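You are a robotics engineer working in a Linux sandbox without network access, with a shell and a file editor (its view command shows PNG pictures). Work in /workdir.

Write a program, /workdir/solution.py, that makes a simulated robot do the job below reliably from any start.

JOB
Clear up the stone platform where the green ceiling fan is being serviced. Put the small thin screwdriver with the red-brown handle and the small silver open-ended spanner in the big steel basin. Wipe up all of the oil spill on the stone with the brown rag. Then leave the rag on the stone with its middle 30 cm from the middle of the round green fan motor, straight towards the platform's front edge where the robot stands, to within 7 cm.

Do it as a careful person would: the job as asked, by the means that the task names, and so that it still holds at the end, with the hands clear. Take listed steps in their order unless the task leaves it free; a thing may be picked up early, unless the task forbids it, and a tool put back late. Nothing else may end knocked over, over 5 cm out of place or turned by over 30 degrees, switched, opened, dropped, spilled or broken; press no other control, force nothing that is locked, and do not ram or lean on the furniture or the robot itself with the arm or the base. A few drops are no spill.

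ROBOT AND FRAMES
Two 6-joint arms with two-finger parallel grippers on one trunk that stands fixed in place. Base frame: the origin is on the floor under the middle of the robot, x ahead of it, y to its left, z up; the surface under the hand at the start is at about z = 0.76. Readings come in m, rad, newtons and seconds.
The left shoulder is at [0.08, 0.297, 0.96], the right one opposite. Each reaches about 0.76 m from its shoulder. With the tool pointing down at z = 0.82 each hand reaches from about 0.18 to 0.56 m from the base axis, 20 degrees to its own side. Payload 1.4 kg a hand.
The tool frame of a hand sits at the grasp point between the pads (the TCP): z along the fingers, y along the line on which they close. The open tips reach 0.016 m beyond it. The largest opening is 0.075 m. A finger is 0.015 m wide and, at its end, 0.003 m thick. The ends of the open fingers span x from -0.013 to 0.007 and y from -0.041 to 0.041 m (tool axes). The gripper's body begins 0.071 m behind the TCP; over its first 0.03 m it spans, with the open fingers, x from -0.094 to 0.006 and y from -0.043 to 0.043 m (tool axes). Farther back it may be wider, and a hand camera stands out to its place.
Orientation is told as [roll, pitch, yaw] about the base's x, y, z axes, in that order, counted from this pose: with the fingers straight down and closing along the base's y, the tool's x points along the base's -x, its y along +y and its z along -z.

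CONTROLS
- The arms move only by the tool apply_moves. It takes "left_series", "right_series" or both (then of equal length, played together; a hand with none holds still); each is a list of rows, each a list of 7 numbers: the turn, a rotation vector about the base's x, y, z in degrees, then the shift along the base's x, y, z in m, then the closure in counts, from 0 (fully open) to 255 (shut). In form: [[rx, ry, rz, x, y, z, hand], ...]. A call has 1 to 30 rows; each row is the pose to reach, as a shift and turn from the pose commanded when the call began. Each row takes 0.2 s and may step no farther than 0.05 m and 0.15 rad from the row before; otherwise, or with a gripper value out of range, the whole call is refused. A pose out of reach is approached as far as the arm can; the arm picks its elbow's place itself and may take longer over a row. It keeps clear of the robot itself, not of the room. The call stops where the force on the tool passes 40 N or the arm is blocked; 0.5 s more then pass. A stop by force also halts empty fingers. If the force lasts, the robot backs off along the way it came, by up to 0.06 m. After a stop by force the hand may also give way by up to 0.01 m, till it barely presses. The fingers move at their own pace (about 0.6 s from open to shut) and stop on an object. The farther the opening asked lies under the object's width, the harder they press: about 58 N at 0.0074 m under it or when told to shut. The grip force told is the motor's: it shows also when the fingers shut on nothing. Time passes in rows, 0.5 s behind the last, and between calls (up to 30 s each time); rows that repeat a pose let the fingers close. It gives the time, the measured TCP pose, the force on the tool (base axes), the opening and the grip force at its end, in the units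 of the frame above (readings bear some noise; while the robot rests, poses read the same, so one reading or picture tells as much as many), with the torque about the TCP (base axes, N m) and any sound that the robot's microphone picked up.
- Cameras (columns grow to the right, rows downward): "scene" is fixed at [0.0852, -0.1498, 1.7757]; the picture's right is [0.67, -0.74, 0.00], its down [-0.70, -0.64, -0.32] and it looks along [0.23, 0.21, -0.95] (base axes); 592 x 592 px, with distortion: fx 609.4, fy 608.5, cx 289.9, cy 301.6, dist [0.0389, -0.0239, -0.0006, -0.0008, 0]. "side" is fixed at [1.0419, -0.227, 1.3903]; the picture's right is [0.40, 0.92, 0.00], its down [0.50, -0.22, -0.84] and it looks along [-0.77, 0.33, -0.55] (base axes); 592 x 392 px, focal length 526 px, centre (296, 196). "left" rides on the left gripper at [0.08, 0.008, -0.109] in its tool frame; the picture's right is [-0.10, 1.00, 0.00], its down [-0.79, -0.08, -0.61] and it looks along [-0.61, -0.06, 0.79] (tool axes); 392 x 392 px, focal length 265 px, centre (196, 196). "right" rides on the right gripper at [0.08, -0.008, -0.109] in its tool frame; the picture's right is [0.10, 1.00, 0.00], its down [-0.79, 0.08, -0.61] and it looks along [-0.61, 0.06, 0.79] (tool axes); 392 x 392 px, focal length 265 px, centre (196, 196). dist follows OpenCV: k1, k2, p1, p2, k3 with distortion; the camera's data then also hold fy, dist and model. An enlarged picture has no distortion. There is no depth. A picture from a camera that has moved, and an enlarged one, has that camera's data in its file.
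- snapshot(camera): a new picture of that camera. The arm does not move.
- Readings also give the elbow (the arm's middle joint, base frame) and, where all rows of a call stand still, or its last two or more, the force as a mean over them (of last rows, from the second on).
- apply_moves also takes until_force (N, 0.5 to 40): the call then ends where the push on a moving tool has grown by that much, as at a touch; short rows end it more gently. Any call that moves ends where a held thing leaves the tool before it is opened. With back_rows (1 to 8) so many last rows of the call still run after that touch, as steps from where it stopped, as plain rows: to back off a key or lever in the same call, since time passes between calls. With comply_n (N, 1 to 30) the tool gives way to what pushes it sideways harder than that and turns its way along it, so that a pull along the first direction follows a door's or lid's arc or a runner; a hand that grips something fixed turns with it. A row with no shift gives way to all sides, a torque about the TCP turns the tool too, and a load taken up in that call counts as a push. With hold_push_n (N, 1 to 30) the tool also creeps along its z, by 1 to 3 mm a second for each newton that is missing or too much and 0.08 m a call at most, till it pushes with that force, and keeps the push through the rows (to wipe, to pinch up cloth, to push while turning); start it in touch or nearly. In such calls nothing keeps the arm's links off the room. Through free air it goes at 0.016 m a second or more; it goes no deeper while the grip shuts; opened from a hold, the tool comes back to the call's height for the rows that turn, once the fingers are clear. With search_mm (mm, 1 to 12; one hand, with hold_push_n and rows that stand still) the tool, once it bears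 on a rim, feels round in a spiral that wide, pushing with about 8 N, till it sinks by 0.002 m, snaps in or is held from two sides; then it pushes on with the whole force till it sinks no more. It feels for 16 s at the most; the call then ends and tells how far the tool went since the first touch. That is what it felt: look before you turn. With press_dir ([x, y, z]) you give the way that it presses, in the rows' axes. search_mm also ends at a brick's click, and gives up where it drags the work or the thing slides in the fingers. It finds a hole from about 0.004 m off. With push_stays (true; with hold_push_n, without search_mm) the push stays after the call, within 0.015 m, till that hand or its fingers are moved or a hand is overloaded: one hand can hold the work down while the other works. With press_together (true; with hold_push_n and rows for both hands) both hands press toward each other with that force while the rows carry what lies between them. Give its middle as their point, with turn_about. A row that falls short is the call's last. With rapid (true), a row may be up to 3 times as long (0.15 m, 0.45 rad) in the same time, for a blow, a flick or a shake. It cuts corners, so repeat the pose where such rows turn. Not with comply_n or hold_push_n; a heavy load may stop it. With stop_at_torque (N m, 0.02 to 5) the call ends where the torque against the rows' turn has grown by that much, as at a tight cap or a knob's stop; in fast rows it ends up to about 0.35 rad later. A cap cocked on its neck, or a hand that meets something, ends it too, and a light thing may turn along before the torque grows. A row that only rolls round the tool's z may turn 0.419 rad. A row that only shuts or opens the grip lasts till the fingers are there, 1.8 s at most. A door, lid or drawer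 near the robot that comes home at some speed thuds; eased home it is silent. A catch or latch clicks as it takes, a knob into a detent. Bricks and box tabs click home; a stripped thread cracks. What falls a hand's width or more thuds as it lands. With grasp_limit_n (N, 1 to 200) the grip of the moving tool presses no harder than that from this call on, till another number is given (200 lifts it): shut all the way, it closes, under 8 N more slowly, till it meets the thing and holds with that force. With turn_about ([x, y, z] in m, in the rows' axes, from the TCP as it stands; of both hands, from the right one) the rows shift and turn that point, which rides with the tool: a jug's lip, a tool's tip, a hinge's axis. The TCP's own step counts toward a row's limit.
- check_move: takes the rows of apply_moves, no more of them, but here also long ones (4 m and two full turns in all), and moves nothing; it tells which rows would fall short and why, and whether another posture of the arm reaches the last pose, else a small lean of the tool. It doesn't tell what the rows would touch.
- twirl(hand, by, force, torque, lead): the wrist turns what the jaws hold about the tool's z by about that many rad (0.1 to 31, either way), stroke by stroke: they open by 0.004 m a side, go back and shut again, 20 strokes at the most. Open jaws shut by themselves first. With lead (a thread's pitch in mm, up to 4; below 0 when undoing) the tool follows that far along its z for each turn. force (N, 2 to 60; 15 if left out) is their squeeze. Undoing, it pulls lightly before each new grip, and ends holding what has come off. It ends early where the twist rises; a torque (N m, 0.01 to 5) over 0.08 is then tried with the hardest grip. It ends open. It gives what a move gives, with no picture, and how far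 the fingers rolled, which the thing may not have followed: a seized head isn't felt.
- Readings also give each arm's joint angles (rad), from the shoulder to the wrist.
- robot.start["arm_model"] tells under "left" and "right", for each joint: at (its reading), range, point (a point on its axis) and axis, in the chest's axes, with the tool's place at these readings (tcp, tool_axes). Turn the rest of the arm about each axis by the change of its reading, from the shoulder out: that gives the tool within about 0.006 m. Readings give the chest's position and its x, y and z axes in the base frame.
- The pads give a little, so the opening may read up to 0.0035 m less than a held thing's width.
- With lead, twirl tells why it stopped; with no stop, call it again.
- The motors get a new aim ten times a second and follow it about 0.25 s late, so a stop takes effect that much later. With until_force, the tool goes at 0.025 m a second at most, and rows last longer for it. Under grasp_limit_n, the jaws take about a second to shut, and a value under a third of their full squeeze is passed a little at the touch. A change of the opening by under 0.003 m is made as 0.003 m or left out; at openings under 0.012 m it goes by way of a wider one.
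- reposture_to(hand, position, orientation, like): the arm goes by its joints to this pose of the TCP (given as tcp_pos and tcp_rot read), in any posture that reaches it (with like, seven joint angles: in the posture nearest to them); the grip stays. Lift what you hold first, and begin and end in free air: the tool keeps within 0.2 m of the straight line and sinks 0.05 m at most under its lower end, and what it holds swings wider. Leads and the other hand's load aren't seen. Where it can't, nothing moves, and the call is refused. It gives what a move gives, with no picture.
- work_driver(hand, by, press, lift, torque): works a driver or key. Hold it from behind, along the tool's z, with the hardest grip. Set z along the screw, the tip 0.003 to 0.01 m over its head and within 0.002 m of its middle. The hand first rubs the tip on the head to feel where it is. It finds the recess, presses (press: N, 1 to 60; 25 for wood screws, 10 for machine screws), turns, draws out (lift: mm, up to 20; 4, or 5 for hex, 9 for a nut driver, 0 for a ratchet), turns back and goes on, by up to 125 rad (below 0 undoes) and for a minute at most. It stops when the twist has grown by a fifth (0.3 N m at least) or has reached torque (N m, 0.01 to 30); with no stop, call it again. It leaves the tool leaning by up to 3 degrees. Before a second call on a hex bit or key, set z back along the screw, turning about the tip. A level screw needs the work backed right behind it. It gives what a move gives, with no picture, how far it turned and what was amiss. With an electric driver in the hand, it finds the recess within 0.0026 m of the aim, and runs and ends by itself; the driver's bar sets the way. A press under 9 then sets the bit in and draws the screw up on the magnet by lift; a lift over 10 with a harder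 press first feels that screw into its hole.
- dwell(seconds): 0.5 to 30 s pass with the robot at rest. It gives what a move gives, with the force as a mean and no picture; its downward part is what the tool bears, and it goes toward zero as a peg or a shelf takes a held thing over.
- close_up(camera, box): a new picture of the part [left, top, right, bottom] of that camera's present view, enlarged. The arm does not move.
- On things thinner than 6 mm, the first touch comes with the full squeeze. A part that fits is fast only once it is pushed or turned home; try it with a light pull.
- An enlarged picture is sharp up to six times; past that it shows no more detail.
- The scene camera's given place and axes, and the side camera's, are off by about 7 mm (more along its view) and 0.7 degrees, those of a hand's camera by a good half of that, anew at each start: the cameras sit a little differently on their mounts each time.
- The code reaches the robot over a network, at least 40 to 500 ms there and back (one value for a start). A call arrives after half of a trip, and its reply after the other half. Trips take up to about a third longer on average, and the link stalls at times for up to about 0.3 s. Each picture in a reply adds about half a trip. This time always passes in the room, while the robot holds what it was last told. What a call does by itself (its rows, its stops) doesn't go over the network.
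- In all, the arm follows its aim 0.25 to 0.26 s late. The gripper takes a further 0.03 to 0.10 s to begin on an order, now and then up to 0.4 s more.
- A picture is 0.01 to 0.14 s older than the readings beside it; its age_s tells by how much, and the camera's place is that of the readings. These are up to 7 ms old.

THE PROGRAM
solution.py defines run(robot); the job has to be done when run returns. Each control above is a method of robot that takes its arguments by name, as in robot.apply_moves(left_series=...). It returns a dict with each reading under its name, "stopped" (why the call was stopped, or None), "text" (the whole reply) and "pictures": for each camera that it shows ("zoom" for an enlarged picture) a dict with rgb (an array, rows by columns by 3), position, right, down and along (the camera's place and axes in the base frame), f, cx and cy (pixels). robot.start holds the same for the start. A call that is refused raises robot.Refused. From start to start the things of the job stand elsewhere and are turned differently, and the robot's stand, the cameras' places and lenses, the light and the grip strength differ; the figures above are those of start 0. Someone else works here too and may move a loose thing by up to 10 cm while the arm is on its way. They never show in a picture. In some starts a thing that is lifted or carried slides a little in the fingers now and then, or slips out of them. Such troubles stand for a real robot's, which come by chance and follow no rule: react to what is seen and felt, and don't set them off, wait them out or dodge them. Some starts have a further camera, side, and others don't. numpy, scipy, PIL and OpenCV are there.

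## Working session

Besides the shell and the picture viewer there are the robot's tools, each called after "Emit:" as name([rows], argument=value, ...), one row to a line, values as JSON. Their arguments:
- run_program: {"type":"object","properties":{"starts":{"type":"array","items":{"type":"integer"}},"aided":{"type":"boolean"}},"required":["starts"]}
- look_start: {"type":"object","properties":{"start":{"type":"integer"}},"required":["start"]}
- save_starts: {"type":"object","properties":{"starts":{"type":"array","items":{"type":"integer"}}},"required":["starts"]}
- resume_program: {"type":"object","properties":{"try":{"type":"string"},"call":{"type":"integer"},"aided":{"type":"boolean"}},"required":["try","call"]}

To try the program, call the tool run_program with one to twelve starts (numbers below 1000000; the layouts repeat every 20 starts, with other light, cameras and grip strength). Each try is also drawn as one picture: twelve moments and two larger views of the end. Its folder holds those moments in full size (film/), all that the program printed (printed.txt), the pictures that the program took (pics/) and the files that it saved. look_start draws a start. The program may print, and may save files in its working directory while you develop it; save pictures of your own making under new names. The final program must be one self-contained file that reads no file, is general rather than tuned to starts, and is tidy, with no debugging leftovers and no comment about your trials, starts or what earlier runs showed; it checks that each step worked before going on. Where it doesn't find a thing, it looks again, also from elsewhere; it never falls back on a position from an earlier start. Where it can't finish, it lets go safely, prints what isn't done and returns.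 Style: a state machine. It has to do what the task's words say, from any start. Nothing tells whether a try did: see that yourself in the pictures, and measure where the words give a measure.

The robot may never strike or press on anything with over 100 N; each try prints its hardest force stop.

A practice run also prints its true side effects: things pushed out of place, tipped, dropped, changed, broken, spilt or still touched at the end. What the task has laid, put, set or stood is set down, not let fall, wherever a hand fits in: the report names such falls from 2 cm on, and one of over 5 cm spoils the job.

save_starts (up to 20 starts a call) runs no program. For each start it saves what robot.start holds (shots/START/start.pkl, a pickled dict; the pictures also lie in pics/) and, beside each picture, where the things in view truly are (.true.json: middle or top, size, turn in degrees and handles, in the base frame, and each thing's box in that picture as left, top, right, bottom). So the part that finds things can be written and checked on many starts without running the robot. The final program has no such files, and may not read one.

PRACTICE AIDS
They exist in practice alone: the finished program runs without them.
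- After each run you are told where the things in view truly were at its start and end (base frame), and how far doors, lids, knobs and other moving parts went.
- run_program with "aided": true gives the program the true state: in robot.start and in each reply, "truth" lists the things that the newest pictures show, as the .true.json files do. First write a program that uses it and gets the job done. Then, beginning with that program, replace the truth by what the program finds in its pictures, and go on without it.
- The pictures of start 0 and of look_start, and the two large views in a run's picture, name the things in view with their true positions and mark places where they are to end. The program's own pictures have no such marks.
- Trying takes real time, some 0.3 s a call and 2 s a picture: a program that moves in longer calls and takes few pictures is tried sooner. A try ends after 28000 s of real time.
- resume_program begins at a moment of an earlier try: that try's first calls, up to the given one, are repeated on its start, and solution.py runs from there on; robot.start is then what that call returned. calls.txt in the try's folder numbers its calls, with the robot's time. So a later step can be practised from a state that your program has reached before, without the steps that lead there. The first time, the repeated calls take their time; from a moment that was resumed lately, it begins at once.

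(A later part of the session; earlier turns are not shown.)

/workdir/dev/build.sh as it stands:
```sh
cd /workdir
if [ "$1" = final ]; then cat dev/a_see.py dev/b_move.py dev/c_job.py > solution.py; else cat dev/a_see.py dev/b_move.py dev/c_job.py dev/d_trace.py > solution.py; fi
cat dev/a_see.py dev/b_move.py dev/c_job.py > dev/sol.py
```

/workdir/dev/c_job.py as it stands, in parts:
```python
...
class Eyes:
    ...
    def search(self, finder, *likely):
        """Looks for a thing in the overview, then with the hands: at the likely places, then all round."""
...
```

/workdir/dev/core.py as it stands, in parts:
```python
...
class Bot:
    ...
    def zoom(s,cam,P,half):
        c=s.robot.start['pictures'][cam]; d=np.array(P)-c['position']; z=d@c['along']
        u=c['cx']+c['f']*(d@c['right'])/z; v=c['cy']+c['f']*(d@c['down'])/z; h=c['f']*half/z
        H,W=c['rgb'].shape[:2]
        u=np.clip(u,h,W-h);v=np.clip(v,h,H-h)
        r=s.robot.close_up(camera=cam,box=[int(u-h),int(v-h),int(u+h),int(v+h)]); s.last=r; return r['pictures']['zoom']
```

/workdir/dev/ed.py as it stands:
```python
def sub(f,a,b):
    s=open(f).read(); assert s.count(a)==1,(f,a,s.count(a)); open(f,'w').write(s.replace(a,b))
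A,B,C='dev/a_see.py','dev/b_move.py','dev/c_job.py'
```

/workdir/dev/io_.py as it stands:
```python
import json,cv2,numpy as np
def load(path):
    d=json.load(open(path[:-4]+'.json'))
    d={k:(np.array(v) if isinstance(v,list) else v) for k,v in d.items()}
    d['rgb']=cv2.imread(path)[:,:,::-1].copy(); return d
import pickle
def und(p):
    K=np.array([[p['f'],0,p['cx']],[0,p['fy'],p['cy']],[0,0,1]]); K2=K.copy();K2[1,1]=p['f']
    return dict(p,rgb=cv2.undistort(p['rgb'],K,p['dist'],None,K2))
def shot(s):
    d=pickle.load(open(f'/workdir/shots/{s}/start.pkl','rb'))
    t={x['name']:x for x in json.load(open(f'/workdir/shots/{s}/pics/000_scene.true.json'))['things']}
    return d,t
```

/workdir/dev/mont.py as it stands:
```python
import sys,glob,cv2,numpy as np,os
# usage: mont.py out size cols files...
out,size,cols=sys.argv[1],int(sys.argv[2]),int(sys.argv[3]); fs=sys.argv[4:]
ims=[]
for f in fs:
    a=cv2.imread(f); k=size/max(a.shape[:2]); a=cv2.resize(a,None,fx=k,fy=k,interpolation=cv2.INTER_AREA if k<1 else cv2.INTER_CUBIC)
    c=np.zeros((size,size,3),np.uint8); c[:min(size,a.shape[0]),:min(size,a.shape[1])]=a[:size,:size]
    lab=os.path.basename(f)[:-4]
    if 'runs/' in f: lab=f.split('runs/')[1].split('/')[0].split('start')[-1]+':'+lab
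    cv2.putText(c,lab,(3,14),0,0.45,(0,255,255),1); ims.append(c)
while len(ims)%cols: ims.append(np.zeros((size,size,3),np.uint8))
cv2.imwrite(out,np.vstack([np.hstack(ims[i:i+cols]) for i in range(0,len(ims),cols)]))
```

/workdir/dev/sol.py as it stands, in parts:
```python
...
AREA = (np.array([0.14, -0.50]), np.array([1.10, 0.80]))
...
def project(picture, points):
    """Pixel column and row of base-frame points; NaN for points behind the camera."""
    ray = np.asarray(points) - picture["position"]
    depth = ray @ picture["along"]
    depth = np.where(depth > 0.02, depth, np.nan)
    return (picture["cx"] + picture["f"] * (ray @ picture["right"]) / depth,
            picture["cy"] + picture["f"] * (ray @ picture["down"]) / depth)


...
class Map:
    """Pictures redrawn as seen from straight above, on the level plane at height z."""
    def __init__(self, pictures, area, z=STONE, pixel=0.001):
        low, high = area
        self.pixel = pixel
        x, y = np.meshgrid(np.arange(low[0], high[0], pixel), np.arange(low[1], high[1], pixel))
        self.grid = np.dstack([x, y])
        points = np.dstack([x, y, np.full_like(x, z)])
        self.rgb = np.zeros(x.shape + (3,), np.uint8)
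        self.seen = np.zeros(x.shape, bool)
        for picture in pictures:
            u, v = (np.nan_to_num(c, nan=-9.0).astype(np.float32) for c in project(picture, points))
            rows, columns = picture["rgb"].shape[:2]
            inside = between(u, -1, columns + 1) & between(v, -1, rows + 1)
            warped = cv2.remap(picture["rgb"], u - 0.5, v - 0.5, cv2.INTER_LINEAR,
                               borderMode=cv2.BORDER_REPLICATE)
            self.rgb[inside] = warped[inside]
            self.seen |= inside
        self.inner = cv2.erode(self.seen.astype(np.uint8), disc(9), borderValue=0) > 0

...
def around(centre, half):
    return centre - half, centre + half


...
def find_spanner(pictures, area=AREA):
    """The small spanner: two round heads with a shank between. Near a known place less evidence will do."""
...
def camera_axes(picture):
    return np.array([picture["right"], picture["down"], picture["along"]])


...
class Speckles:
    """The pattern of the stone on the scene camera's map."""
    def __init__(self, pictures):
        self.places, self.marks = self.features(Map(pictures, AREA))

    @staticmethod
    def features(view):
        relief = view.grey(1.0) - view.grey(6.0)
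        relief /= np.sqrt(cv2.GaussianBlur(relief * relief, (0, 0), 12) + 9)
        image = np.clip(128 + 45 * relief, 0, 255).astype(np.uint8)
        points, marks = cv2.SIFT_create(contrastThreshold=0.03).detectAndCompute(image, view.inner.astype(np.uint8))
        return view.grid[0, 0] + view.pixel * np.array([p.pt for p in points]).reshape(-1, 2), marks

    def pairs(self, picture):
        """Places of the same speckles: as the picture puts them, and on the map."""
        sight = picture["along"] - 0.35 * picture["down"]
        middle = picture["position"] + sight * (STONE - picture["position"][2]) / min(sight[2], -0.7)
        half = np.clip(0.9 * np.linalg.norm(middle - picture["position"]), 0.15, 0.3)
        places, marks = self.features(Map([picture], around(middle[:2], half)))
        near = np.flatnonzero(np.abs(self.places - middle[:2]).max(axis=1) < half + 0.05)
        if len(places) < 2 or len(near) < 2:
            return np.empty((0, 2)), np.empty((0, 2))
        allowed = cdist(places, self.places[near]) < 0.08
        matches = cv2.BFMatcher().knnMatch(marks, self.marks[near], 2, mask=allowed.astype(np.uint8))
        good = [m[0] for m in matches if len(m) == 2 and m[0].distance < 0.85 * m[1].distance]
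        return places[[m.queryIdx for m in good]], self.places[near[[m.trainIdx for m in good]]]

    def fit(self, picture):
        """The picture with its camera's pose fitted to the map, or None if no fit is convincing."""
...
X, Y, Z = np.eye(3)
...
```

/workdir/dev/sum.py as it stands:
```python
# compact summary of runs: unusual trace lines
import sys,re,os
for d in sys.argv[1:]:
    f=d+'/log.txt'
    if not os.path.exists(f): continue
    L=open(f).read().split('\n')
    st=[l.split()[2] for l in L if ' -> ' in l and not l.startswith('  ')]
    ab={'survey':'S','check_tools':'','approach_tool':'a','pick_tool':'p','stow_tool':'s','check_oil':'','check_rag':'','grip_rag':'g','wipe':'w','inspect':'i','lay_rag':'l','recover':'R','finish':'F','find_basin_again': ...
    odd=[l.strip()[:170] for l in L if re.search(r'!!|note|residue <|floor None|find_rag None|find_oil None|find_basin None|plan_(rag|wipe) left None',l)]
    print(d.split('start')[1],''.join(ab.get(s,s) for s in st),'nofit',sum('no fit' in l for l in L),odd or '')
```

Emit:
run_program(starts=[120,121,123,124,125,126,127,128,129,130,133,136])

```text
start 120: the program ran to its end; ended at 218 s after 136 calls; force stops 0; side effects: none; picture: runs/020_start120/film.png
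truly, at the start (base frame, m): small spanner middle [0.414, 0.164, 0.762], turned -173.0 degrees; steel basin middle [0.29, -0.08, 0.797], turned -90.0 degrees; small screwdriver middle [0.354, 0.258, 0.765], turned 86.0 degrees; brown rag middle [0.617, 0.1, 0.774], its own corners [[0.55, 0.193, 0.761], [0.546, 0.043, 0.761], [0.664, 0.049, 0.761], [0.697, 0.115, 0.761]], 45% lying open; platform middle top [0.5, 0.3, 0.76], turned -90.0 degrees; pry bar middle [0.458, -0.237, 0.767], turned -162.0 degrees; red pliers handle middle [0.568, -0.203, 0.773], turned to -0.0 degrees (shut 0.0, open 32.0); red pliers middle [0.56, -0.18, 0.77], turned -179.0 degrees; blue pliers handle middle [0.586, -0.14, 0.766], turned to 0.0 degrees (shut 0.0, open 32.0); blue pliers middle [0.571, -0.128, 0.766], turned -159.0 degrees; wire connector middle [0.685, -0.155, 0.772], turned -90.0 degrees; old bearing middle [0.681, -0.125, 0.769], turned -90.0 degrees; hex nut middle [0.704, -0.167, 0.767], turned -65.0 degrees; centre punch middle [0.71, -0.135, 0.802], turned 104.0 degrees; plastic jar middle [0.715, -0.133, 0.85], turned -90.0 degrees; empty sack middle [0.695, -0.486, 0.775], its own corners [[0.521, -0.368, 0.763], [0.533, -0.616, 0.76], [0.852, -0.645, 0.761], [0.883, -0.388, 0.772]], 72% lying open
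truly, at the end (base frame, m): small spanner middle [0.273, -0.086, 0.766], turned 105.0 degrees; steel basin middle [0.29, -0.08, 0.797], turned -90.0 degrees; small screwdriver middle [0.305, -0.098, 0.769], turned -60.0 degrees; brown rag middle [0.49, 0.192, 0.773], its own corners [[0.386, 0.269, 0.765], [0.416, 0.181, 0.761], [0.51, 0.116, 0.767], [0.544, 0.222, 0.761]], 40% lying open; platform middle top [0.5, 0.3, 0.76], turned -90.0 degrees; steel parts dish middle [0.27, -0.67, 0.781], turned -90.0 degrees; grease tin middle [0.31, -0.83, 0.776], turned -90.0 degrees; pry bar middle [0.458, -0.237, 0.767], turned -162.0 degrees; dusting brush middle [0.19, -0.89, 0.768], turned 82.0 degrees
truly, parts that move: red pliers handle turns from 0 (shut) to 32 (open) degrees: -0 at the start, -0 to -0 on the way, -0 at the end; blue pliers handle turns from 0 (shut) to 32 (open) degrees: 0 at the start, 0 to 0 on the way, 0 at the end; green motor shaft turns from 0 (shut) to 360 (open) degrees: -0 at the start, -0 to -0 on the way, -0 at the end
The job is done.

start 121: the program ran to its end; ended at 238 s after 141 calls; force stops 0; side effects: none; picture: runs/020_start121/film.png
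truly, at the start (base frame, m): small spanner middle [0.387, 0.129, 0.762], turned 107.0 degrees; steel basin middle [0.29, -0.13, 0.797], turned -90.0 degrees; small screwdriver middle [0.285, 0.084, 0.765], turned 108.0 degrees; brown rag middle [0.617, 0.05, 0.774], its own corners [[0.55, 0.143, 0.761], [0.546, -0.007, 0.761], [0.664, -0.001, 0.761], [0.697, 0.065, 0.761]], 45% lying open; platform middle top [0.5, 0.25, 0.76], turned -90.0 degrees; pry bar middle [0.458, -0.287, 0.767], turned -162.0 degrees; red pliers handle middle [0.568, -0.253, 0.773], turned to -0.0 degrees (shut 0.0, open 32.0); red pliers middle [0.56, -0.23, 0.77], turned -179.0 degrees; blue pliers handle middle [0.586, -0.19, 0.766], turned to 0.0 degrees (shut 0.0, open 32.0); blue pliers middle [0.571, -0.178, 0.766], turned -159.0 degrees; wire connector middle [0.685, -0.205, 0.772], turned -90.0 degrees; old bearing middle [0.681, -0.175, 0.769], turned -90.0 degrees; hex nut middle [0.704, -0.217, 0.767], turned -65.0 degrees; centre punch middle [0.71, -0.185, 0.802], turned 104.0 degrees; plastic jar middle [0.715, -0.183, 0.85], turned -90.0 degrees; green screwdriver middle [0.724, -0.181, 0.814], turned 103.0 degrees
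truly, at the end (base frame, m): small spanner middle [0.266, -0.13, 0.766], turned 90.0 degrees; steel basin middle [0.289, -0.13, 0.797], turned -90.0 degrees; small screwdriver middle [0.3, -0.111, 0.769], turned 90.0 degrees; brown rag middle [0.489, 0.131, 0.774], its own corners [[0.372, 0.182, 0.763], [0.41, 0.097, 0.761], [0.573, 0.082, 0.761], [0.536, 0.173, 0.762]], 39% lying open; platform middle top [0.5, 0.25, 0.76], turned -90.0 degrees; steel parts dish middle [0.27, -0.72, 0.781], turned -90.0 degrees; pry bar middle [0.458, -0.287, 0.767], turned -162.0 degrees; parts case latch middle [0.357, 0.866, 0.81], turned to -0.0 degrees (shut 0.0, open 90.0); grease tin middle [0.31, -0.88, 0.776], turned -90.0 degrees
truly, parts that move: red pliers handle turns from 0 (shut) to 32 (open) degrees: -0 at the start, -0 to -0 on the way, -0 at the end; blue pliers handle turns from 0 (shut) to 32 (open) degrees: 0 at the start, 0 to 0 on the way, 0 at the end; parts case latch turns from 0 (shut) to 90 (open) degrees: -0 at the start, -0 to -0 on the way, -0 at the end; green motor shaft turns from 0 (shut) to 360 (open) degrees: -0 at the start, -0 to -0 on the way, -0 at the end; parts case lid turns from 0 (shut) to 115 (open) degrees: -0 at the start, -0 to -0 on the way, -0 at the end
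The job is done.

start 123: the program ran to its end; ended at 237 s after 143 calls; force stops 0; side effects: none; picture: runs/020_start123/film.png
truly, at the start (base frame, m): small spanner middle [0.509, 0.046, 0.762], turned 143.0 degrees; steel basin middle [0.39, -0.13, 0.797], turned -90.0 degrees; small screwdriver middle [0.395, 0.163, 0.765], turned -47.0 degrees; brown rag middle [0.717, 0.049, 0.774], its own corners [[0.65, 0.143, 0.761], [0.646, -0.008, 0.761], [0.764, -0.002, 0.761], [0.797, 0.065, 0.761]], 45% lying open; platform middle top [0.6, 0.25, 0.76], turned -90.0 degrees; pry bar middle [0.558, -0.288, 0.767], turned -162.0 degrees
truly, at the end (base frame, m): small spanner middle [0.388, -0.121, 0.773], turned 177.0 degrees; steel basin middle [0.39, -0.13, 0.797], turned -90.0 degrees; small screwdriver middle [0.355, -0.135, 0.769], turned -116.0 degrees; brown rag middle [0.595, 0.13, 0.772], its own corners [[0.496, 0.203, 0.769], [0.536, 0.143, 0.763], [0.597, 0.133, 0.761], [0.606, 0.174, 0.761]], 34% lying open; platform middle top [0.6, 0.25, 0.76], turned -90.0 degrees; steel parts dish middle [0.37, -0.72, 0.781], turned -90.0 degrees
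truly, parts that move: second middle drawer unit drawer slides from 0 (shut) to 455 (open) mm: 0 at the start, 0 to 0 on the way, 0 at the end; third middle drawer unit drawer slides from 0 (shut) to 455 (open) mm: 0 at the start, 0 to 0 on the way, 0 at the end; red pliers handle turns from 0 (shut) to 32 (open) degrees: -0 at the start, -0 to -0 on the way, -0 at the end; blue pliers handle turns from 0 (shut) to 32 (open) degrees: 0 at the start, 0 to 0 on the way, 0 at the end; green motor shaft turns from 0 (shut) to 360 (open) degrees: -0 at the start, -0 to -0 on the way, -0 at the end
The job is done.

start 124: the program ran to its end; ended at 344 s after 218 calls; force stops 0; side effects: none; picture: runs/020_start124/film.png
truly, at the start (base frame, m): small spanner middle [0.449, 0.075, 0.762], turned 94.0 degrees; steel basin middle [0.39, -0.13, 0.797], turned -90.0 degrees; small screwdriver middle [0.352, 0.146, 0.765], turned -100.0 degrees; brown rag middle [0.717, 0.05, 0.774], its own corners [[0.65, 0.143, 0.761], [0.646, -0.007, 0.761], [0.764, -0.001, 0.761], [0.797, 0.065, 0.761]], 45% lying open; platform middle top [0.6, 0.25, 0.76], turned -90.0 degrees; pry bar middle [0.558, -0.287, 0.767], turned -162.0 degrees; red pliers handle middle [0.668, -0.253, 0.773], turned to -0.0 degrees (shut 0.0, open 32.0); red pliers middle [0.66, -0.23, 0.77], turned -179.0 degrees; blue pliers handle middle [0.686, -0.19, 0.766], turned to 0.0 degrees (shut 0.0, open 32.0); blue pliers middle [0.671, -0.178, 0.766], turned -159.0 degrees; wire connector middle [0.785, -0.205, 0.772], turned -90.0 degrees; old bearing middle [0.781, -0.175, 0.769], turned -90.0 degrees; centre punch middle [0.81, -0.185, 0.802], turned 104.0 degrees;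 plastic jar middle [0.815, -0.183, 0.85], turned -90.0 degrees; steel parts dish middle [0.37, -0.72, 0.781], turned -90.0 degrees; green screwdriver middle [0.824, -0.181, 0.814], turned 103.0 degrees
truly, at the end (base frame, m): small spanner middle [0.414, -0.134, 0.772], turned 120.0 degrees; steel basin middle [0.389, -0.131, 0.797], turned -90.0 degrees; small screwdriver middle [0.369, -0.148, 0.769], turned -119.0 degrees; brown rag middle [0.593, 0.155, 0.78], its own corners [[0.499, 0.183, 0.761], [0.498, 0.156, 0.761], [0.611, 0.15, 0.769], [0.614, 0.164, 0.764]], 25% lying open; platform middle top [0.6, 0.25, 0.76], turned -90.0 degrees; steel parts dish middle [0.37, -0.72, 0.781], turned -90.0 degrees; pry bar middle [0.558, -0.287, 0.767], turned -162.0 degrees
truly, parts that move: red pliers handle turns from 0 (shut) to 32 (open) degrees: -0 at the start, -0 to -0 on the way, -0 at the end; blue pliers handle turns from 0 (shut) to 32 (open) degrees: 0 at the start, 0 to 0 on the way, 0 at the end; second middle drawer unit drawer slides from 0 (shut) to 455 (open) mm: 0 at the start, 0 to 0 on the way, 0 at the end; green motor shaft turns from 0 (shut) to 360 (open) degrees: -0 at the start, -0 to -0 on the way, -0 at the end
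stow_tool was interrupted: the left hand fell short
The job is done.

start 125: the program ran to its end; ended at 277 s after 138 calls; force stops 0; side effects: none; picture: runs/020_start125/film.png
truly, at the start (base frame, m): small spanner middle [0.395, 0.067, 0.762], turned 21.0 degrees; steel basin middle [0.29, -0.13, 0.797], turned -90.0 degrees; small screwdriver middle [0.358, 0.147, 0.765], turned -162.0 degrees; brown rag middle [0.617, 0.05, 0.774], its own corners [[0.55, 0.143, 0.761], [0.546, -0.008, 0.761], [0.664, -0.002, 0.761], [0.697, 0.065, 0.761]], 45% lying open; platform middle top [0.5, 0.25, 0.76], turned -90.0 degrees; pry bar middle [0.458, -0.288, 0.767], turned -162.0 degrees; blue pliers middle [0.571, -0.178, 0.766], turned -159.0 degrees; red pliers middle [0.56, -0.23, 0.77], turned -179.0 degrees; blue pliers handle middle [0.586, -0.19, 0.766], turned to 0.0 degrees (shut 0.0, open 32.0); red pliers handle middle [0.568, -0.253, 0.773], turned to -0.0 degrees (shut 0.0, open 32.0)
truly, at the end (base frame, m): small spanner middle [0.271, -0.125, 0.772], turned -105.0 degrees; steel basin middle [0.29, -0.13, 0.797], turned -90.0 degrees; small screwdriver middle [0.318, -0.143, 0.769], turned 17.0 degrees; brown rag middle [0.478, 0.148, 0.775], its own corners [[0.388, 0.246, 0.761], [0.415, 0.153, 0.761], [0.503, 0.096, 0.761], [0.512, 0.171, 0.766]], 37% lying open; platform middle top [0.5, 0.25, 0.76], turned -90.0 degrees; steel parts dish middle [0.27, -0.72, 0.781], turned -90.0 degrees; pry bar middle [0.458, -0.288, 0.767], turned -162.0 degrees; parts case latch middle [0.357, 0.866, 0.81], turned to -0.0 degrees (shut 0.0, open 90.0); grease tin middle [0.31, -0.88, 0.776], turned -90.0 degrees
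truly, parts that move: blue pliers handle turns from 0 (shut) to 32 (open) degrees: 0 at the start, 0 to 0 on the way, 0 at the end; red pliers handle turns from 0 (shut) to 32 (open) degrees: -0 at the start, -0 to -0 on the way, -0 at the end; parts case latch turns from 0 (shut) to 90 (open) degrees: -0 at the start, -0 to -0 on the way, -0 at the end; green motor shaft turns from 0 (shut) to 360 (open) degrees: -0 at the start, -0 to -0 on the way, -0 at the end; parts case lid turns from 0 (shut) to 115 (open) degrees: -0 at the start, -0 to -0 on the way, -0 at the end
The job is done.

start 126: the program ran to its end; ended at 280 s after 159 calls; force stops 0; side effects: none; picture: runs/020_start126/film.png
truly, at the start (base frame, m): small spanner middle [0.46, 0.159, 0.762], turned -130.0 degrees; steel basin middle [0.39, -0.03, 0.797], turned -90.0 degrees; small screwdriver middle [0.462, 0.389, 0.765], turned 103.0 degrees; brown rag middle [0.717, 0.15, 0.774], its own corners [[0.65, 0.243, 0.761], [0.646, 0.093, 0.761], [0.764, 0.099, 0.761], [0.797, 0.165, 0.761]], 45% lying open; platform middle top [0.6, 0.35, 0.76], turned -90.0 degrees; pry bar middle [0.558, -0.187, 0.767], turned -162.0 degrees; red pliers handle middle [0.668, -0.153, 0.773], turned to -0.0 degrees (shut 0.0, open 32.0); red pliers middle [0.66, -0.13, 0.77], turned -179.0 degrees; blue pliers handle middle [0.686, -0.09, 0.766], turned to 0.0 degrees (shut 0.0, open 32.0); blue pliers middle [0.671, -0.078, 0.766], turned -159.0 degrees; empty sack middle [0.795, -0.436, 0.775], its own corners [[0.621, -0.318, 0.763], [0.633, -0.566, 0.76], [0.952, -0.595, 0.761], [0.983, -0.338, 0.772]], 72% lying open; wire connector middle [0.785, -0.105, 0.772], turned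 -90.0 degrees
truly, at the end (base frame, m): small spanner middle [0.4, -0.009, 0.766], turned 150.0 degrees; steel basin middle [0.39, -0.03, 0.797], turned -90.0 degrees; small screwdriver middle [0.405, -0.047, 0.769], turned -35.0 degrees; brown rag middle [0.597, 0.254, 0.778], its own corners [[0.482, 0.27, 0.78], [0.505, 0.242, 0.769], [0.615, 0.213, 0.771], [0.626, 0.266, 0.761]], 25% lying open; platform middle top [0.6, 0.35, 0.76], turned -90.0 degrees; steel parts dish middle [0.37, -0.62, 0.781], turned -90.0 degrees; grease tin middle [0.41, -0.78, 0.776], turned -90.0 degrees; dusting brush middle [0.29, -0.84, 0.768], turned 82.0 degrees
truly, parts that move: red pliers handle turns from 0 (shut) to 32 (open) degrees: -0 at the start, -0 to -0 on the way, -0 at the end; blue pliers handle turns from 0 (shut) to 32 (open) degrees: 0 at the start, 0 to 0 on the way, 0 at the end; second middle drawer unit drawer slides from 0 (shut) to 455 (open) mm: 0 at the start, 0 to 0 on the way, 0 at the end; green motor shaft turns from 0 (shut) to 360 (open) degrees: -0 at the start, -0 to -0 on the way, -0 at the end
The job is done.

start 127: the program ran to its end; ended at 205 s after 140 calls; force stops 0; side effects: none; picture: runs/020_start127/film.png
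truly, at the start (base frame, m): small spanner middle [0.557, 0.106, 0.762], turned 103.0 degrees; steel basin middle [0.39, -0.03, 0.797], turned -90.0 degrees; small screwdriver middle [0.378, 0.16, 0.765], turned -68.0 degrees; brown rag middle [0.717, 0.15, 0.774], its own corners [[0.65, 0.243, 0.761], [0.646, 0.093, 0.761], [0.764, 0.099, 0.761], [0.797, 0.165, 0.761]], 45% lying open; platform middle top [0.6, 0.35, 0.76], turned -90.0 degrees; pry bar middle [0.558, -0.187, 0.767], turned -162.0 degrees; red pliers handle middle [0.668, -0.153, 0.773], turned to -0.0 degrees (shut 0.0, open 32.0); steel parts dish middle [0.37, -0.62, 0.781], turned -90.0 degrees; red pliers middle [0.66, -0.13, 0.77], turned -179.0 degrees; blue pliers handle middle [0.686, -0.09, 0.766], turned to 0.0 degrees (shut 0.0, open 32.0); blue pliers middle [0.671, -0.078, 0.766], turned -159.0 degrees; empty sack middle [0.795, -0.436, 0.775], its own corners [[0.621, -0.318, 0.763], [0.633, -0.566, 0.76], [0.952, -0.595, 0.761], [0.983, -0.338, 0.772]], 72% lying open; wire connector middle [0.785, -0.105, 0.772], turned -90.0 degrees
truly, at the end (base frame, m): small spanner middle [0.374, -0.044, 0.766], turned 135.0 degrees; steel basin middle [0.388, -0.033, 0.797], turned -90.0 degrees; small screwdriver middle [0.409, -0.036, 0.769], turned -46.0 degrees; brown rag middle [0.582, 0.246, 0.774], its own corners [[0.461, 0.252, 0.771], [0.512, 0.178, 0.761], [0.648, 0.213, 0.766], [0.605, 0.279, 0.761]], 34% lying open; platform middle top [0.6, 0.35, 0.76], turned -90.0 degrees; steel parts dish middle [0.37, -0.62, 0.781], turned -90.0 degrees; grease tin middle [0.41, -0.78, 0.776], turned -90.0 degrees; dusting brush middle [0.29, -0.84, 0.768], turned 82.0 degrees
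truly, parts that move: red pliers handle turns from 0 (shut) to 32 (open) degrees: -0 at the start, -0 to -0 on the way, -0 at the end; blue pliers handle turns from 0 (shut) to 32 (open) degrees: 0 at the start, 0 to 0 on the way, 0 at the end; green motor shaft turns from 0 (shut) to 360 (open) degrees: -0 at the start, -0 to -0 on the way, -0 at the end
The job is done.

start 128: the program ran to its end; ended at 248 s after 130 calls; force stops 0; side effects: none; picture: runs/020_start128/film.png
truly, at the start (base frame, m): small spanner middle [0.458, -0.131, 0.762], turned -92.0 degrees; steel basin middle [0.29, -0.18, 0.797], turned -90.0 degrees; small screwdriver middle [0.322, 0.042, 0.765], turned 138.0 degrees; brown rag middle [0.617, 0.0, 0.774], its own corners [[0.55, 0.093, 0.761], [0.546, -0.058, 0.761], [0.664, -0.052, 0.761], [0.697, 0.015, 0.761]], 45% lying open; platform middle top [0.5, 0.2, 0.76], turned -90.0 degrees; pry bar middle [0.458, -0.338, 0.767], turned -162.0 degrees; red pliers handle middle [0.568, -0.303, 0.773], turned to -0.0 degrees (shut 0.0, open 32.0); red pliers middle [0.56, -0.28, 0.77], turned -179.0 degrees
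truly, at the end (base frame, m): small spanner middle [0.272, -0.187, 0.766], turned -75.0 degrees; steel basin middle [0.291, -0.18, 0.797], turned -90.0 degrees; small screwdriver middle [0.295, -0.16, 0.769], turned 92.0 degrees; brown rag middle [0.475, 0.092, 0.773], its own corners [[0.393, 0.128, 0.761], [0.396, 0.063, 0.761], [0.5, 0.033, 0.765], [0.511, 0.121, 0.761]], 34% lying open; platform middle top [0.5, 0.2, 0.76], turned -90.0 degrees; steel parts dish middle [0.27, -0.77, 0.781], turned -90.0 degrees; pry bar middle [0.458, -0.338, 0.767], turned -162.0 degrees; red pliers handle middle [0.568, -0.303, 0.773], turned to -0.0 degrees (shut 0.0, open 32.0)
truly, parts that move: red pliers handle turns from 0 (shut) to 32 (open) degrees: -0 at the start, -0 to -0 on the way, -0 at the end; blue pliers handle turns from 0 (shut) to 32 (open) degrees: 0 at the start, 0 to 0 on the way, 0 at the end; green motor shaft turns from 0 (shut) to 360 (open) degrees: -0 at the start, -0 to -0 on the way, -0 at the end
The job is done.

start 129: the program ran to its end; ended at 214 s after 134 calls; force stops 0; side effects: none; picture: runs/020_start129/film.png
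truly, at the start (base frame, m): small spanner middle [0.566, 0.097, 0.762], turned -6.0 degrees; steel basin middle [0.39, -0.08, 0.797], turned -90.0 degrees; small screwdriver middle [0.378, 0.311, 0.765], turned 118.0 degrees; brown rag middle [0.717, 0.1, 0.774], its own corners [[0.65, 0.193, 0.761], [0.646, 0.043, 0.761], [0.764, 0.049, 0.761], [0.797, 0.115, 0.761]], 45% lying open; platform middle top [0.6, 0.3, 0.76], turned -90.0 degrees; pry bar middle [0.558, -0.237, 0.767], turned -162.0 degrees; red pliers handle middle [0.668, -0.203, 0.773], turned to -0.0 degrees (shut 0.0, open 32.0); red pliers middle [0.66, -0.18, 0.77], turned -179.0 degrees; blue pliers handle middle [0.686, -0.14, 0.766], turned to 0.0 degrees (shut 0.0, open 32.0); blue pliers middle [0.671, -0.128, 0.766], turned -159.0 degrees; old bearing middle [0.781, -0.125, 0.769], turned -90.0 degrees
truly, at the end (base frame, m): small spanner middle [0.382, -0.065, 0.766], turned 30.0 degrees; steel basin middle [0.39, -0.079, 0.797], turned -90.0 degrees; small screwdriver middle [0.415, -0.086, 0.769], turned 30.0 degrees; brown rag middle [0.581, 0.19, 0.773], its own corners [[0.489, 0.267, 0.777], [0.478, 0.164, 0.761], [0.6, 0.163, 0.761], [0.624, 0.196, 0.761]], 32% lying open; platform middle top [0.6, 0.3, 0.76], turned -90.0 degrees; steel parts dish middle [0.37, -0.67, 0.781], turned -90.0 degrees; grease tin middle [0.41, -0.83, 0.776], turned -90.0 degrees; dusting brush middle [0.29, -0.89, 0.768], turned 82.0 degrees
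truly, parts that move: red pliers handle turns from 0 (shut) to 32 (open) degrees: -0 at the start, -0 to -0 on the way, -0 at the end; blue pliers handle turns from 0 (shut) to 32 (open) degrees: 0 at the start, 0 to 0 on the way, 0 at the end; green motor shaft turns from 0 (shut) to 360 (open) degrees: -0 at the start, -0 to -0 on the way, -0 at the end
The job is done.

start 130: the program ran to its end; ended at 305 s after 165 calls; force stops 0; side effects: none; picture: runs/020_start130/film.png
truly, at the start (base frame, m): small spanner middle [0.526, 0.167, 0.762], turned 160.0 degrees; steel basin middle [0.39, -0.03, 0.797], turned -90.0 degrees; small screwdriver middle [0.321, 0.264, 0.765], turned 135.0 degrees; brown rag middle [0.717, 0.15, 0.774], its own corners [[0.65, 0.243, 0.761], [0.646, 0.093, 0.761], [0.764, 0.099, 0.761], [0.797, 0.165, 0.761]], 45% lying open; platform middle top [0.6, 0.35, 0.76], turned -90.0 degrees; pry bar middle [0.558, -0.187, 0.767], turned -162.0 degrees; red pliers handle middle [0.668, -0.153, 0.773], turned to -0.0 degrees (shut 0.0, open 32.0); steel parts dish middle [0.37, -0.62, 0.781], turned -90.0 degrees; red pliers middle [0.66, -0.13, 0.77], turned -179.0 degrees; blue pliers handle middle [0.686, -0.09, 0.766], turned to 0.0 degrees (shut 0.0, open 32.0); blue pliers middle [0.671, -0.078, 0.766], turned -159.0 degrees; empty sack middle [0.795, -0.436, 0.775], its own corners [[0.621, -0.318, 0.763], [0.633, -0.566, 0.76], [0.952, -0.595, 0.761], [0.983, -0.338, 0.772]], 72% lying open; wire connector middle [0.785, -0.105, 0.772], turned -90.0 degrees
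truly, at the end (base frame, m): small spanner middle [0.394, -0.01, 0.769], turned 164.0 degrees; steel basin middle [0.391, -0.029, 0.797], turned -90.0 degrees; small screwdriver middle [0.372, -0.025, 0.769], turned 152.0 degrees; brown rag middle [0.581, 0.238, 0.774], its own corners [[0.464, 0.25, 0.773], [0.487, 0.176, 0.761], [0.629, 0.237, 0.761], [0.619, 0.268, 0.764]], 32% lying open; platform middle top [0.6, 0.35, 0.76], turned -90.0 degrees; steel parts dish middle [0.37, -0.62, 0.781], turned -90.0 degrees; grease tin middle [0.41, -0.78, 0.776], turned -90.0 degrees; dusting brush middle [0.29, -0.84, 0.768], turned 82.0 degrees
truly, parts that move: red pliers handle turns from 0 (shut) to 32 (open) degrees: -0 at the start, -0 to -0 on the way, -0 at the end; blue pliers handle turns from 0 (shut) to 32 (open) degrees: 0 at the start, 0 to 0 on the way, 0 at the end; green motor shaft turns from 0 (shut) to 360 (open) degrees: -0 at the start, -0 to -0 on the way, -0 at the end; parts case latch turns from 0 (shut) to 90 (open) degrees: -0 at the start, -0 to -0 on the way, -0 at the end
The job is done.

start 133: the program did not end by itself; ended at 62 s after 46 calls; force stops 0; side effects: none; picture: runs/020_start133/film.png
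truly, at the start (base frame, m): small spanner middle [0.558, 0.103, 0.762], turned 84.0 degrees; steel basin middle [0.39, -0.13, 0.797], turned -90.0 degrees; small screwdriver middle [0.406, 0.206, 0.765], turned 117.0 degrees; brown rag middle [0.717, 0.05, 0.774], its own corners [[0.65, 0.143, 0.761], [0.646, -0.007, 0.761], [0.764, -0.001, 0.761], [0.797, 0.065, 0.761]], 45% lying open; platform middle top [0.6, 0.25, 0.76], turned -90.0 degrees; pry bar middle [0.558, -0.287, 0.767], turned -162.0 degrees; red pliers handle middle [0.668, -0.253, 0.773], turned to -0.0 degrees (shut 0.0, open 32.0); red pliers middle [0.66, -0.23, 0.77], turned -179.0 degrees; blue pliers handle middle [0.686, -0.19, 0.766], turned to 0.0 degrees (shut 0.0, open 32.0); blue pliers middle [0.671, -0.178, 0.766], turned -159.0 degrees; wire connector middle [0.785, -0.205, 0.772], turned -90.0 degrees; old bearing middle [0.781, -0.175, 0.769], turned -90.0 degrees; hex nut middle [0.804, -0.217, 0.767], turned -65.0 degrees; centre punch middle [0.81, -0.185, 0.802], turned 104.0 degrees; plastic jar middle [0.815, -0.183, 0.85], turned -90.0 degrees; green screwdriver middle [0.824, -0.181, 0.814], turned 103.0 degrees
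truly, at the end (base frame, m): small spanner middle [0.558, 0.103, 0.762], turned 84.0 degrees; steel basin middle [0.39, -0.129, 0.797], turned -90.0 degrees; small screwdriver middle [0.366, -0.121, 0.769], turned -165.0 degrees; brown rag middle [0.717, 0.05, 0.774], its own corners [[0.65, 0.143, 0.761], [0.646, -0.007, 0.761], [0.764, -0.001, 0.761], [0.797, 0.065, 0.761]], 45% lying open; platform middle top [0.6, 0.25, 0.76], turned -90.0 degrees; cover screw middle [0.821, 0.187, 0.801], turned -90.0 degrees; blue pliers middle [0.671, -0.178, 0.766], turned -159.0 degrees; yellow screwdriver middle [0.862, -0.079, 0.77], turned 4.0 degrees; steel parts dish middle [0.37, -0.72, 0.781], turned -90.0 degrees; blue pliers handle middle [0.686, -0.19, 0.766], turned to 0.0 degrees (shut 0.0, open 32.0); green motor shaft middle [0.893, 0.142, 0.794], turned to -0.0 degrees (shut 0.0, open 360.0); green fan motor middle [0.893, 0.142, 0.79], turned -90.0 degrees; terminal block middle [0.882, 0.21, 0.821], turned 154.0 degrees; red pliers middle [0.66, -0.23, 0.77], turned -179.0 degrees; old bearing middle [0.781, -0.175, 0.769], turned -90.0 degrees; red pliers handle middle [0.668, -0.253, 0.773], turned to -0.0 degrees (shut 0.0, open 32.0)
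truly, parts that move: red pliers handle turns from 0 (shut) to 32 (open) degrees: -0 at the start, -0 to -0 on the way, -0 at the end; blue pliers handle turns from 0 (shut) to 32 (open) degrees: 0 at the start, 0 to 0 on the way, 0 at the end; green motor shaft turns from 0 (shut) to 360 (open) degrees: -0 at the start, -0 to -0 on the way, -0 at the end

start 136: the program ran to its end; ended at 223 s after 137 calls; force stops 0; side effects: none; picture: runs/020_start136/film.png
truly, at the start (base frame, m): small spanner middle [0.55, 0.093, 0.762], turned -101.0 degrees; steel basin middle [0.39, -0.08, 0.797], turned -90.0 degrees; small screwdriver middle [0.325, 0.303, 0.765], turned 66.0 degrees; brown rag middle [0.717, 0.1, 0.774], its own corners [[0.65, 0.193, 0.761], [0.646, 0.043, 0.761], [0.764, 0.049, 0.761], [0.797, 0.115, 0.761]], 45% lying open; platform middle top [0.6, 0.3, 0.76], turned -90.0 degrees; pry bar middle [0.558, -0.237, 0.767], turned -162.0 degrees; red pliers handle middle [0.668, -0.203, 0.773], turned to -0.0 degrees (shut 0.0, open 32.0); red pliers middle [0.66, -0.18, 0.77], turned -179.0 degrees; blue pliers handle middle [0.686, -0.14, 0.766], turned to 0.0 degrees (shut 0.0, open 32.0); blue pliers middle [0.671, -0.128, 0.766], turned -159.0 degrees; steel parts dish middle [0.37, -0.67, 0.781], turned -90.0 degrees; wire connector middle [0.785, -0.155, 0.772], turned -90.0 degrees; old bearing middle [0.781, -0.125, 0.769], turned -90.0 degrees; hex nut middle [0.804, -0.167, 0.767], turned -65.0 degrees
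truly, at the end (base frame, m): small spanner middle [0.368, -0.079, 0.766], turned 60.0 degrees; steel basin middle [0.39, -0.08, 0.797], turned -90.0 degrees; small screwdriver middle [0.42, -0.07, 0.769], turned 62.0 degrees; brown rag middle [0.589, 0.174, 0.774], its own corners [[0.491, 0.234, 0.763], [0.512, 0.136, 0.761], [0.6, 0.15, 0.761], [0.631, 0.2, 0.761]], 31% lying open; platform middle top [0.6, 0.3, 0.76], turned -90.0 degrees; steel parts dish middle [0.37, -0.67, 0.781], turned -90.0 degrees; grease tin middle [0.41, -0.83, 0.776], turned -90.0 degrees; dusting brush middle [0.29, -0.89, 0.768], turned 82.0 degrees
truly, parts that move: red pliers handle turns from 0 (shut) to 32 (open) degrees: -0 at the start, -0 to -0 on the way, -0 at the end; blue pliers handle turns from 0 (shut) to 32 (open) degrees: 0 at the start, 0 to 0 on the way, 0 at the end; second middle drawer unit drawer slides from 0 (shut) to 455 (open) mm: 0 at the start, 0 to 0 on the way, 0 at the end; green motor shaft turns from 0 (shut) to 360 (open) degrees: -0 at the start, -0 to -0 on the way, -0 at the end
The job is done.
```

```bash
cd /workdir && python3 dev/sum.py runs/020* | cut -c1-100; echo; cat runs/020_start133/printed.txt | tail -20; ls runs/020_start133; tail -8 runs/020_start133/log.txt | cut -c1-160; tail -5 runs/020_start133/calls.txt; echo; grep -B9 -A4 -m1 "fell short" runs/020_start124/log.txt | cut -c1-200
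```

```text
120 SapsSapsSgwilSF nofit 2 
121 SapsSapsSgwilSF nofit 1 
123 SapsSapsSgwilSF nofit 2 
124 SapapsBRSapsSapsSgwilSglSF nofit 7 ['note [0.388, -0.16, 0.872] ["left hand out of reach, approa
125 SapsSapsSgwilSF nofit 3 
126 SapsSapsSgwilSglSF nofit 1 
127 SapsSapsSgwilSF nofit 2 
128 SapsSapsSgwilSF nofit 2 
129 SapsSapsSgwilSF nofit 2 
130 SapapsSapsSgwilSF nofit 3 
133 SapsS nofit 0 
136 SapsSapsSgwilSF nofit 3 

calls.txt
film
film.png
log.txt
pics
printed.txt
rub.txt
solution.py
    find_screwdriver Tool([0.393, -0.111],15)
    find_spanner Tool([0.564, 0.109],84)
51.4 cpu6 check_tools -> approach_tool
    plan_pick left St(c48 [0.564, 0.109] h84 t-4 l-5 a0.000)
    plan_stow left St(c69 [0.414, -0.134] h45 t8 l-16 a-0.000)
    plan_pick right St(c137 [0.562, 0.091] h94 t44 l-10 a-0.018)
    plan_stow right St(c57 [0.388, -0.144] h15 t20 l-8 a-0.018)
      look left shift [ 8.  8. -6.] twist [-0.2 -1.2  1.6]
42 59.5 s dwell
43 59.6 s snapshot
44 61.0 s apply_moves
45 62.1 s dwell
46 62.2 s snapshot

    find_basin_floor None
64.4 cpu7 stow_tool -> find_basin_again
    find_basin [0.378, -0.124]
70.8 cpu7 find_basin_again -> stow_tool
    plan_stow left St(c52 [0.378, -0.124] h-135 t8 l8 a-0.000)
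      no fit
      look left shift [-9.  6. -4.] twist [0.5 5.2 1.4]
    find_basin_floor [0.37, -0.162]
      note [0.373, -0.165, 0.844] ["left hand out of reach, approached as far as the arm can: row 1 (row 1: the arm can't take that pose from this posture; short by 0.009 m and 0.052 rad)"]
  !! stow_tool Interrupted('the left hand fell short')
      press left tips [0.351, 0.252, 0.76] F [-1.9, 0.3, 5.7] w 0.0085
      press left tips [0.351, 0.251, 0.76] F [-2.5, 0.4, 7.6] w 0.0092
      grip left tips [0.339, 0.252, 0.76] F [-2.4, 0.5, 8.5] w 0.036
102.0 cpu7 recover -> survey
```

```bash
cd /workdir; ls -la --time-style=full-iso runs/020_start133 runs/020_start133/pics | awk '{print $5,$7,$9}' | tail -22 | tr '\n' ';'; echo; for s in 130 136; do ls -la --time-style=full-iso runs/020_start$s/log.txt runs/020_start$s/solution.py | awk '{print $7,$9}'; done; free -m | head -2
cat > dev/t21.py <<'E'
import sys,glob,time,resource; sys.path.insert(0,'/workdir/dev')
from sol import *
from io_ import *
d='runs/020_start133'; Z=sorted(glob.glob(d+'/pics/*zoom.png')); H=sorted(glob.glob(d+'/pics/*left.png'))
sp=Speckles([load(f) for f in Z[-4:]])
for f in H[-2:]:
    t=time.time(); p=load(f); q=sp.fit(p); print(f,q is not None,time.time()-t, find_spanner([q or p],around(np.array([.564,.109]),.18)),time.time()-t,resource.getrusage(0).ru_maxrss/1e3)
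E
timeout 120 python3 dev/t21.py; echo rc $?
```

```text
198 00:00:00.000000000 012_left.json;270954 00:00:00.000000000 012_left.png;199 00:00:00.000000000 015_left.json;268376 00:00:00.000000000 015_left.png;199 00:00:00.000000000 019_left.json;257974 00:00:00.000000000 019_left.png;199 00:00:00.000000000 031_left.json;250351 00:00:00.000000000 031_left.png;199 00:00:00.000000000 035_left.json;237945 00:00:00.000000000 035_left.png;198 00:00:00.000000000 046_zoom.json;467725 00:00:00.000000000 046_zoom.png;197 00:00:00.000000000 047_zoom.json;596897 00:00:00.000000000 047_zoom.png;197 00:00:00.000000000 048_zoom.json;412304 00:00:00.000000000 048_zoom.png;197 00:00:00.000000000 049_zoom.json;580255 00:00:00.000000000 049_zoom.png;198 00:00:00.000000000 053_left.json;271590 00:00:00.000000000 053_left.png;199 00:00:00.000000000 056_left.json;265451 00:00:00.000000000 056_left.png;
00:51:09.206349612 runs/020_start130/log.txt
00:38:44.123769698 runs/020_start130/solution.py
00:49:22.610354166 runs/020_start136/log.txt
00:38:44.499670080 runs/020_start136/solution.py
               total        used        free      shared  buff/cache   available
Mem:            3984         328        3694          13         171        3655
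runs/020_start133/pics/053_left.png True 0.3728156089782715 Tool(spot=array([0.5645, 0.1085]), angle=np.float64(1.460139105621002), reach=0.061) 0.4323546886444092 575.272
runs/020_start133/pics/056_left.png True 0.1907942295074463 Tool(spot=array([0.5645, 0.1085]), angle=np.float64(1.460139105621002), reach=0.061) 0.24394559860229492 575.272
rc 0
```

```bash
cd /workdir && python3 - <<'E'
exec(open('dev/ed.py').read())
sub(A,'''        x, y = np.meshgrid(np.arange(low[0], high[0], pixel), np.arange(low[1], high[1], pixel))
        self.grid = np.dstack([x, y])
        points = np.dstack([x, y, np.full_like(x, z)])
        self.rgb = np.zeros(x.shape + (3,), np.uint8)
        self.seen = np.zeros(x.shape, bool)
        for picture in pictures:
            u, v = (np.nan_to_num(c, nan=-9.0).astype(np.float32) for c in project(picture, points))
''','''        x, y = np.meshgrid(*(np.arange(*ends, pixel).astype(np.float32) for ends in zip(low, high)), copy=False)
        self.grid = np.dstack([x, y])
        self.rgb = np.zeros(x.shape + (3,), np.uint8)
        self.seen = np.zeros(x.shape, bool)
        for picture in pictures:
            u, v = (np.nan_to_num(c, nan=-9.0).astype(np.float32) for c in project(picture, x, y, z))
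''') if False else None
sub(A,'''        self.places, self.marks = self.features(Map(pictures, AREA))
''','''        (near, right), (far, left) = AREA
        borders = np.linspace(right, left, 5)
        strips = [self.features(Map(pictures, ((near, low - 0.005), (far, high + 0.005))))
                  for low, high in zip(borders, borders[1:])]
        self.places, self.marks = (np.vstack(parts) for parts in zip(*strips))
''')
sub(A,'''        return view.grid[0, 0] + view.pixel * np.array([p.pt for p in points]).reshape(-1, 2), marks
''','''        places = view.grid[0, 0] + view.pixel * np.array([point.pt for point in points]).reshape(-1, 2)
        return places, marks if points else np.empty((0, 128), np.float32)
''')
sub(A,'''        allowed = cdist(places, self.places[near]) < 0.08
        matches = cv2.BFMatcher().knnMatch(marks, self.marks[near], 2, mask=allowed.astype(np.uint8))
''','''        allowed = np.vstack([cdist(part, self.places[near]) < 0.08 for part in np.array_split(places, 40)])
        matches = cv2.BFMatcher().knnMatch(marks, self.marks[near], 2, mask=allowed.view(np.uint8))
''')
sub(A,'''    ray = np.asarray(points) - picture["position"]
    depth = ray @ picture["along"]
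    depth = np.where(depth > 0.02, depth, np.nan)
    return (picture["cx"] + picture["f"] * (ray @ picture["right"]) / depth,
            picture["cy"] + picture["f"] * (ray @ picture["down"]) / depth)
''','''    right, down, depth = (points @ axis.astype(points.dtype) - float(picture["position"] @ axis)
                          for axis in camera_axes(picture))
    scale = float(picture["f"]) / np.where(depth > 0.02, depth, np.nan)
    return float(picture["cx"]) + scale * right, float(picture["cy"]) + scale * down
''') if False else None
E
sh dev/build.sh; python3 dev/t22.py; python3 -c "import numpy,cv2;print(numpy.__version__,cv2.__version__,cv2.getNumThreads())"; awk '/pick_tool -> stow_tool/{p=1} p' runs/020_start124/log.txt | head -9 | cut -c1-260; ls runs/020_start124/pics/*.png | awk -F/ '{print $4}' | sed -n '9,24p' | tr '\n' ' '
```

```text
base [86, 86]
map [251, 145]
speckles [185, 185] 15481
find_basin [187, 187]
find_screwdriver [269, 145]
find_spanner [286, 203]
find_rag [203, 203]
012_left.png 2127 [204, 204]
015_left.png 1902 [204, 204]
019_left.png 914 [204, 204]
031_left.png 569 [204, 204]
035_left.png 114 [204, 204]
053_left.png 1645 [204, 204]
056_left.png 1277 [204, 204]
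plan [282, 190]
2.3.5 4.12.0 2
52.1 cpu6 pick_tool -> stow_tool
    plan_stow left St(c52 [0.378, -0.124] h-135 t8 l8 a-0.000)
      no fit
      look left shift [-9.  6. -4.] twist [0.5 5.2 1.4]
    find_basin_floor [0.378, -0.164]
      note [0.388, -0.16, 0.872] ["left hand out of reach, approached as far as the arm can: row 2 (row 2: the arm can't take that pose from this posture; short by 0.01 m and 0.0 rad)"]
      note [0.387, -0.16, 0.864] ["left hand out of reach, approached as far as the arm can: row 1 (row 1: the arm can't take that pose from this posture; short by 0.02 m and 0.052 rad)"]
      note [0.385, -0.157, 0.855] ["left hand out of reach, approached as far as the arm can: row 1 (row 1: the arm can't take that pose from this posture; short by 0.014 m and 0.052 rad)"]
      no fit
012_right.png 016_right.png 021_right.png 027_left.png 031_left.png 034_left.png 047_left.png 053_left.png 057_zoom.png 058_zoom.png 059_zoom.png 060_zoom.png 064_left.png 082_zoom.png 083_zoom.png 084_zoom.png 
```

```bash
cd /workdir && python3 dev/mont.py dev/v.png 392 3 runs/020_start124/pics/{047,053,064}_left.png; grep -h "find_basin\|stow_tool ->\|no fit\|plan_stow left\|look left" runs/020_start124/log.txt | awk '/102.0|p/{}1' | sed -n '20,40p' | cut -c1-110; cat > dev/t23.py <<'E'
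# the stow looks of all runs: fit or not, floor offset from the basin's map place
import glob,re,numpy as np
R=[]
for f in sorted(glob.glob('runs/0[1-9]*/log.txt')):
    L=open(f).read().split('\n'); b=None; k=0
    for i,l in enumerate(L):
        m=re.search(r'find_basin \[(.*?), (.*?)\]',l)
        if m: b=np.array([float(m[1]),float(m[2])])
        if 'plan_stow' in l: k=0; st=l
        m=re.search(r'find_basin_floor (None|\[(.*?), (.*?)\])',l)
        if m:
            k+=1; R.append((k,'no fit' not in L[i-2],9 if m[1]=='None' else np.linalg.norm(np.array([float(m[2]),float(m[3])])-b),f[5:-8],st[14:]))
for k in (1,2):
    for fit in (True,False):
        v=np.array([r[2] for r in R if r[:2]==(k,fit)]); print(k,fit,len(v),np.percentile(v,[50,90,100]).round(3) if len(v) else '')
for r in R:
    if r[0]==1 and not r[1]: print(round(r[2],3),r[3],r[4])
E
python3 dev/t23.py
```

```text
      look left shift [-9.  6. -4.] twist [0.5 5.2 1.4]
    find_basin_floor [0.37, -0.162]
    find_basin [0.378, -0.124]
    plan_stow left St(c52 [0.378, -0.124] h-135 t8 l8 a-0.000)
      look left shift [-19.  18.  -3.] twist [2.1 5.9 1.4]
      look left shift [-19.  19.  -3.] twist [2.3 5.8 1.3]
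    plan_stow left St(c52 [0.361, -0.114] h-120 t12 l8 a-0.000)
      look left shift [-18.  20.  -3.] twist [2.4 5.7 1.3]
    plan_stow left St(c52 [0.361, -0.114] h-120 t12 l8 a-0.000)
      no fit
      look left shift [-18.  20.  -3.] twist [2.4 5.7 1.3]
    find_basin_floor [0.356, -0.156]
      no fit
      look left shift [-18.  20.  -3.] twist [2.4 5.7 1.3]
    find_basin_floor [0.354, -0.156]
147.1 cpu11 stow_tool -> survey
    find_basin [0.378, -0.126]
    plan_stow left St(c53 [0.395, -0.116] h-60 t24 l-8 a-0.000)
      look left shift [-17.  21.  -8.] twist [3.2 5.9 1.2]
      look left shift [-17.  21.  -8.] twist [3.2 6.  1.1]
    plan_stow left St(c53 [0.395, -0.116] h-60 t24 l-8 a-0.000)
1 True 88 [0.003 0.006 0.01 ]
1 False 21 [0.017 0.039 9.   ]
2 True 31 [0.003 0.004 0.006]
2 False 76 [4.0e-03 1.8e-02 9.0e+00]
0.008 010_start81 left St(c33 [0.277, -0.114] h-105 t8 l0 a-0.000)
0.016 010_start89 left St(c44 [0.369, -0.061] h-120 t12 l8 a-0.000)
0.012 010_start92 left St(c34 [0.417, -0.037] h-120 t12 l8 a-0.000)
0.025 013_start104 left St(c52 [0.377, -0.112] h-120 t12 l8 a-0.000)
0.013 013_start111 left St(c71 [0.398, -0.174] h-90 t24 l8 a-0.000)
0.017 013_start117 left St(c41 [0.377, -0.077] h-105 t8 l0 a-0.000)
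0.015 013_start119 left St(c25 [0.277, -0.079] h-105 t8 l0 a-0.000)
0.013 014_start111 left St(c71 [0.398, -0.174] h-90 t24 l8 a-0.000)
9 014_start122 left St(c123 [0.276, -0.194] h-165 t12 l16 a0.018)
0.025 014_start122 right St(c22 [0.308, -0.32] h-105 t8 l0 a-0.000)
0.013 016_start159 left St(c19 [0.277, -0.072] h-120 t8 l0 a-0.000)
0.019 017_start122 right St(c33 [0.268, -0.17] h90 t8 l0 a-0.000)
0.022 018_start122 right St(c33 [0.266, -0.17] h90 t8 l0 a-0.000)
0.009 019_start1 left St(c36 [0.275, -0.135] h-105 t8 l0 a-0.000)
0.016 020_start123 left St(c55 [0.391, -0.122] h-120 t12 l8 a-0.000)
0.04 020_start124 left St(c52 [0.378, -0.124] h-135 t8 l8 a-0.000)
0.039 020_start124 left St(c52 [0.378, -0.124] h-135 t8 l8 a-0.000)
0.039 020_start124 left St(c52 [0.361, -0.114] h-120 t12 l8 a-0.000)
0.018 020_start124 left St(c53 [0.395, -0.116] h-60 t24 l-8 a-0.000)
0.008 020_start125 left St(c35 [0.269, -0.115] h-105 t8 l0 a-0.000)
0.022 020_start136 left St(c44 [0.381, -0.086] h-120 t8 l0 a-0.000)
```

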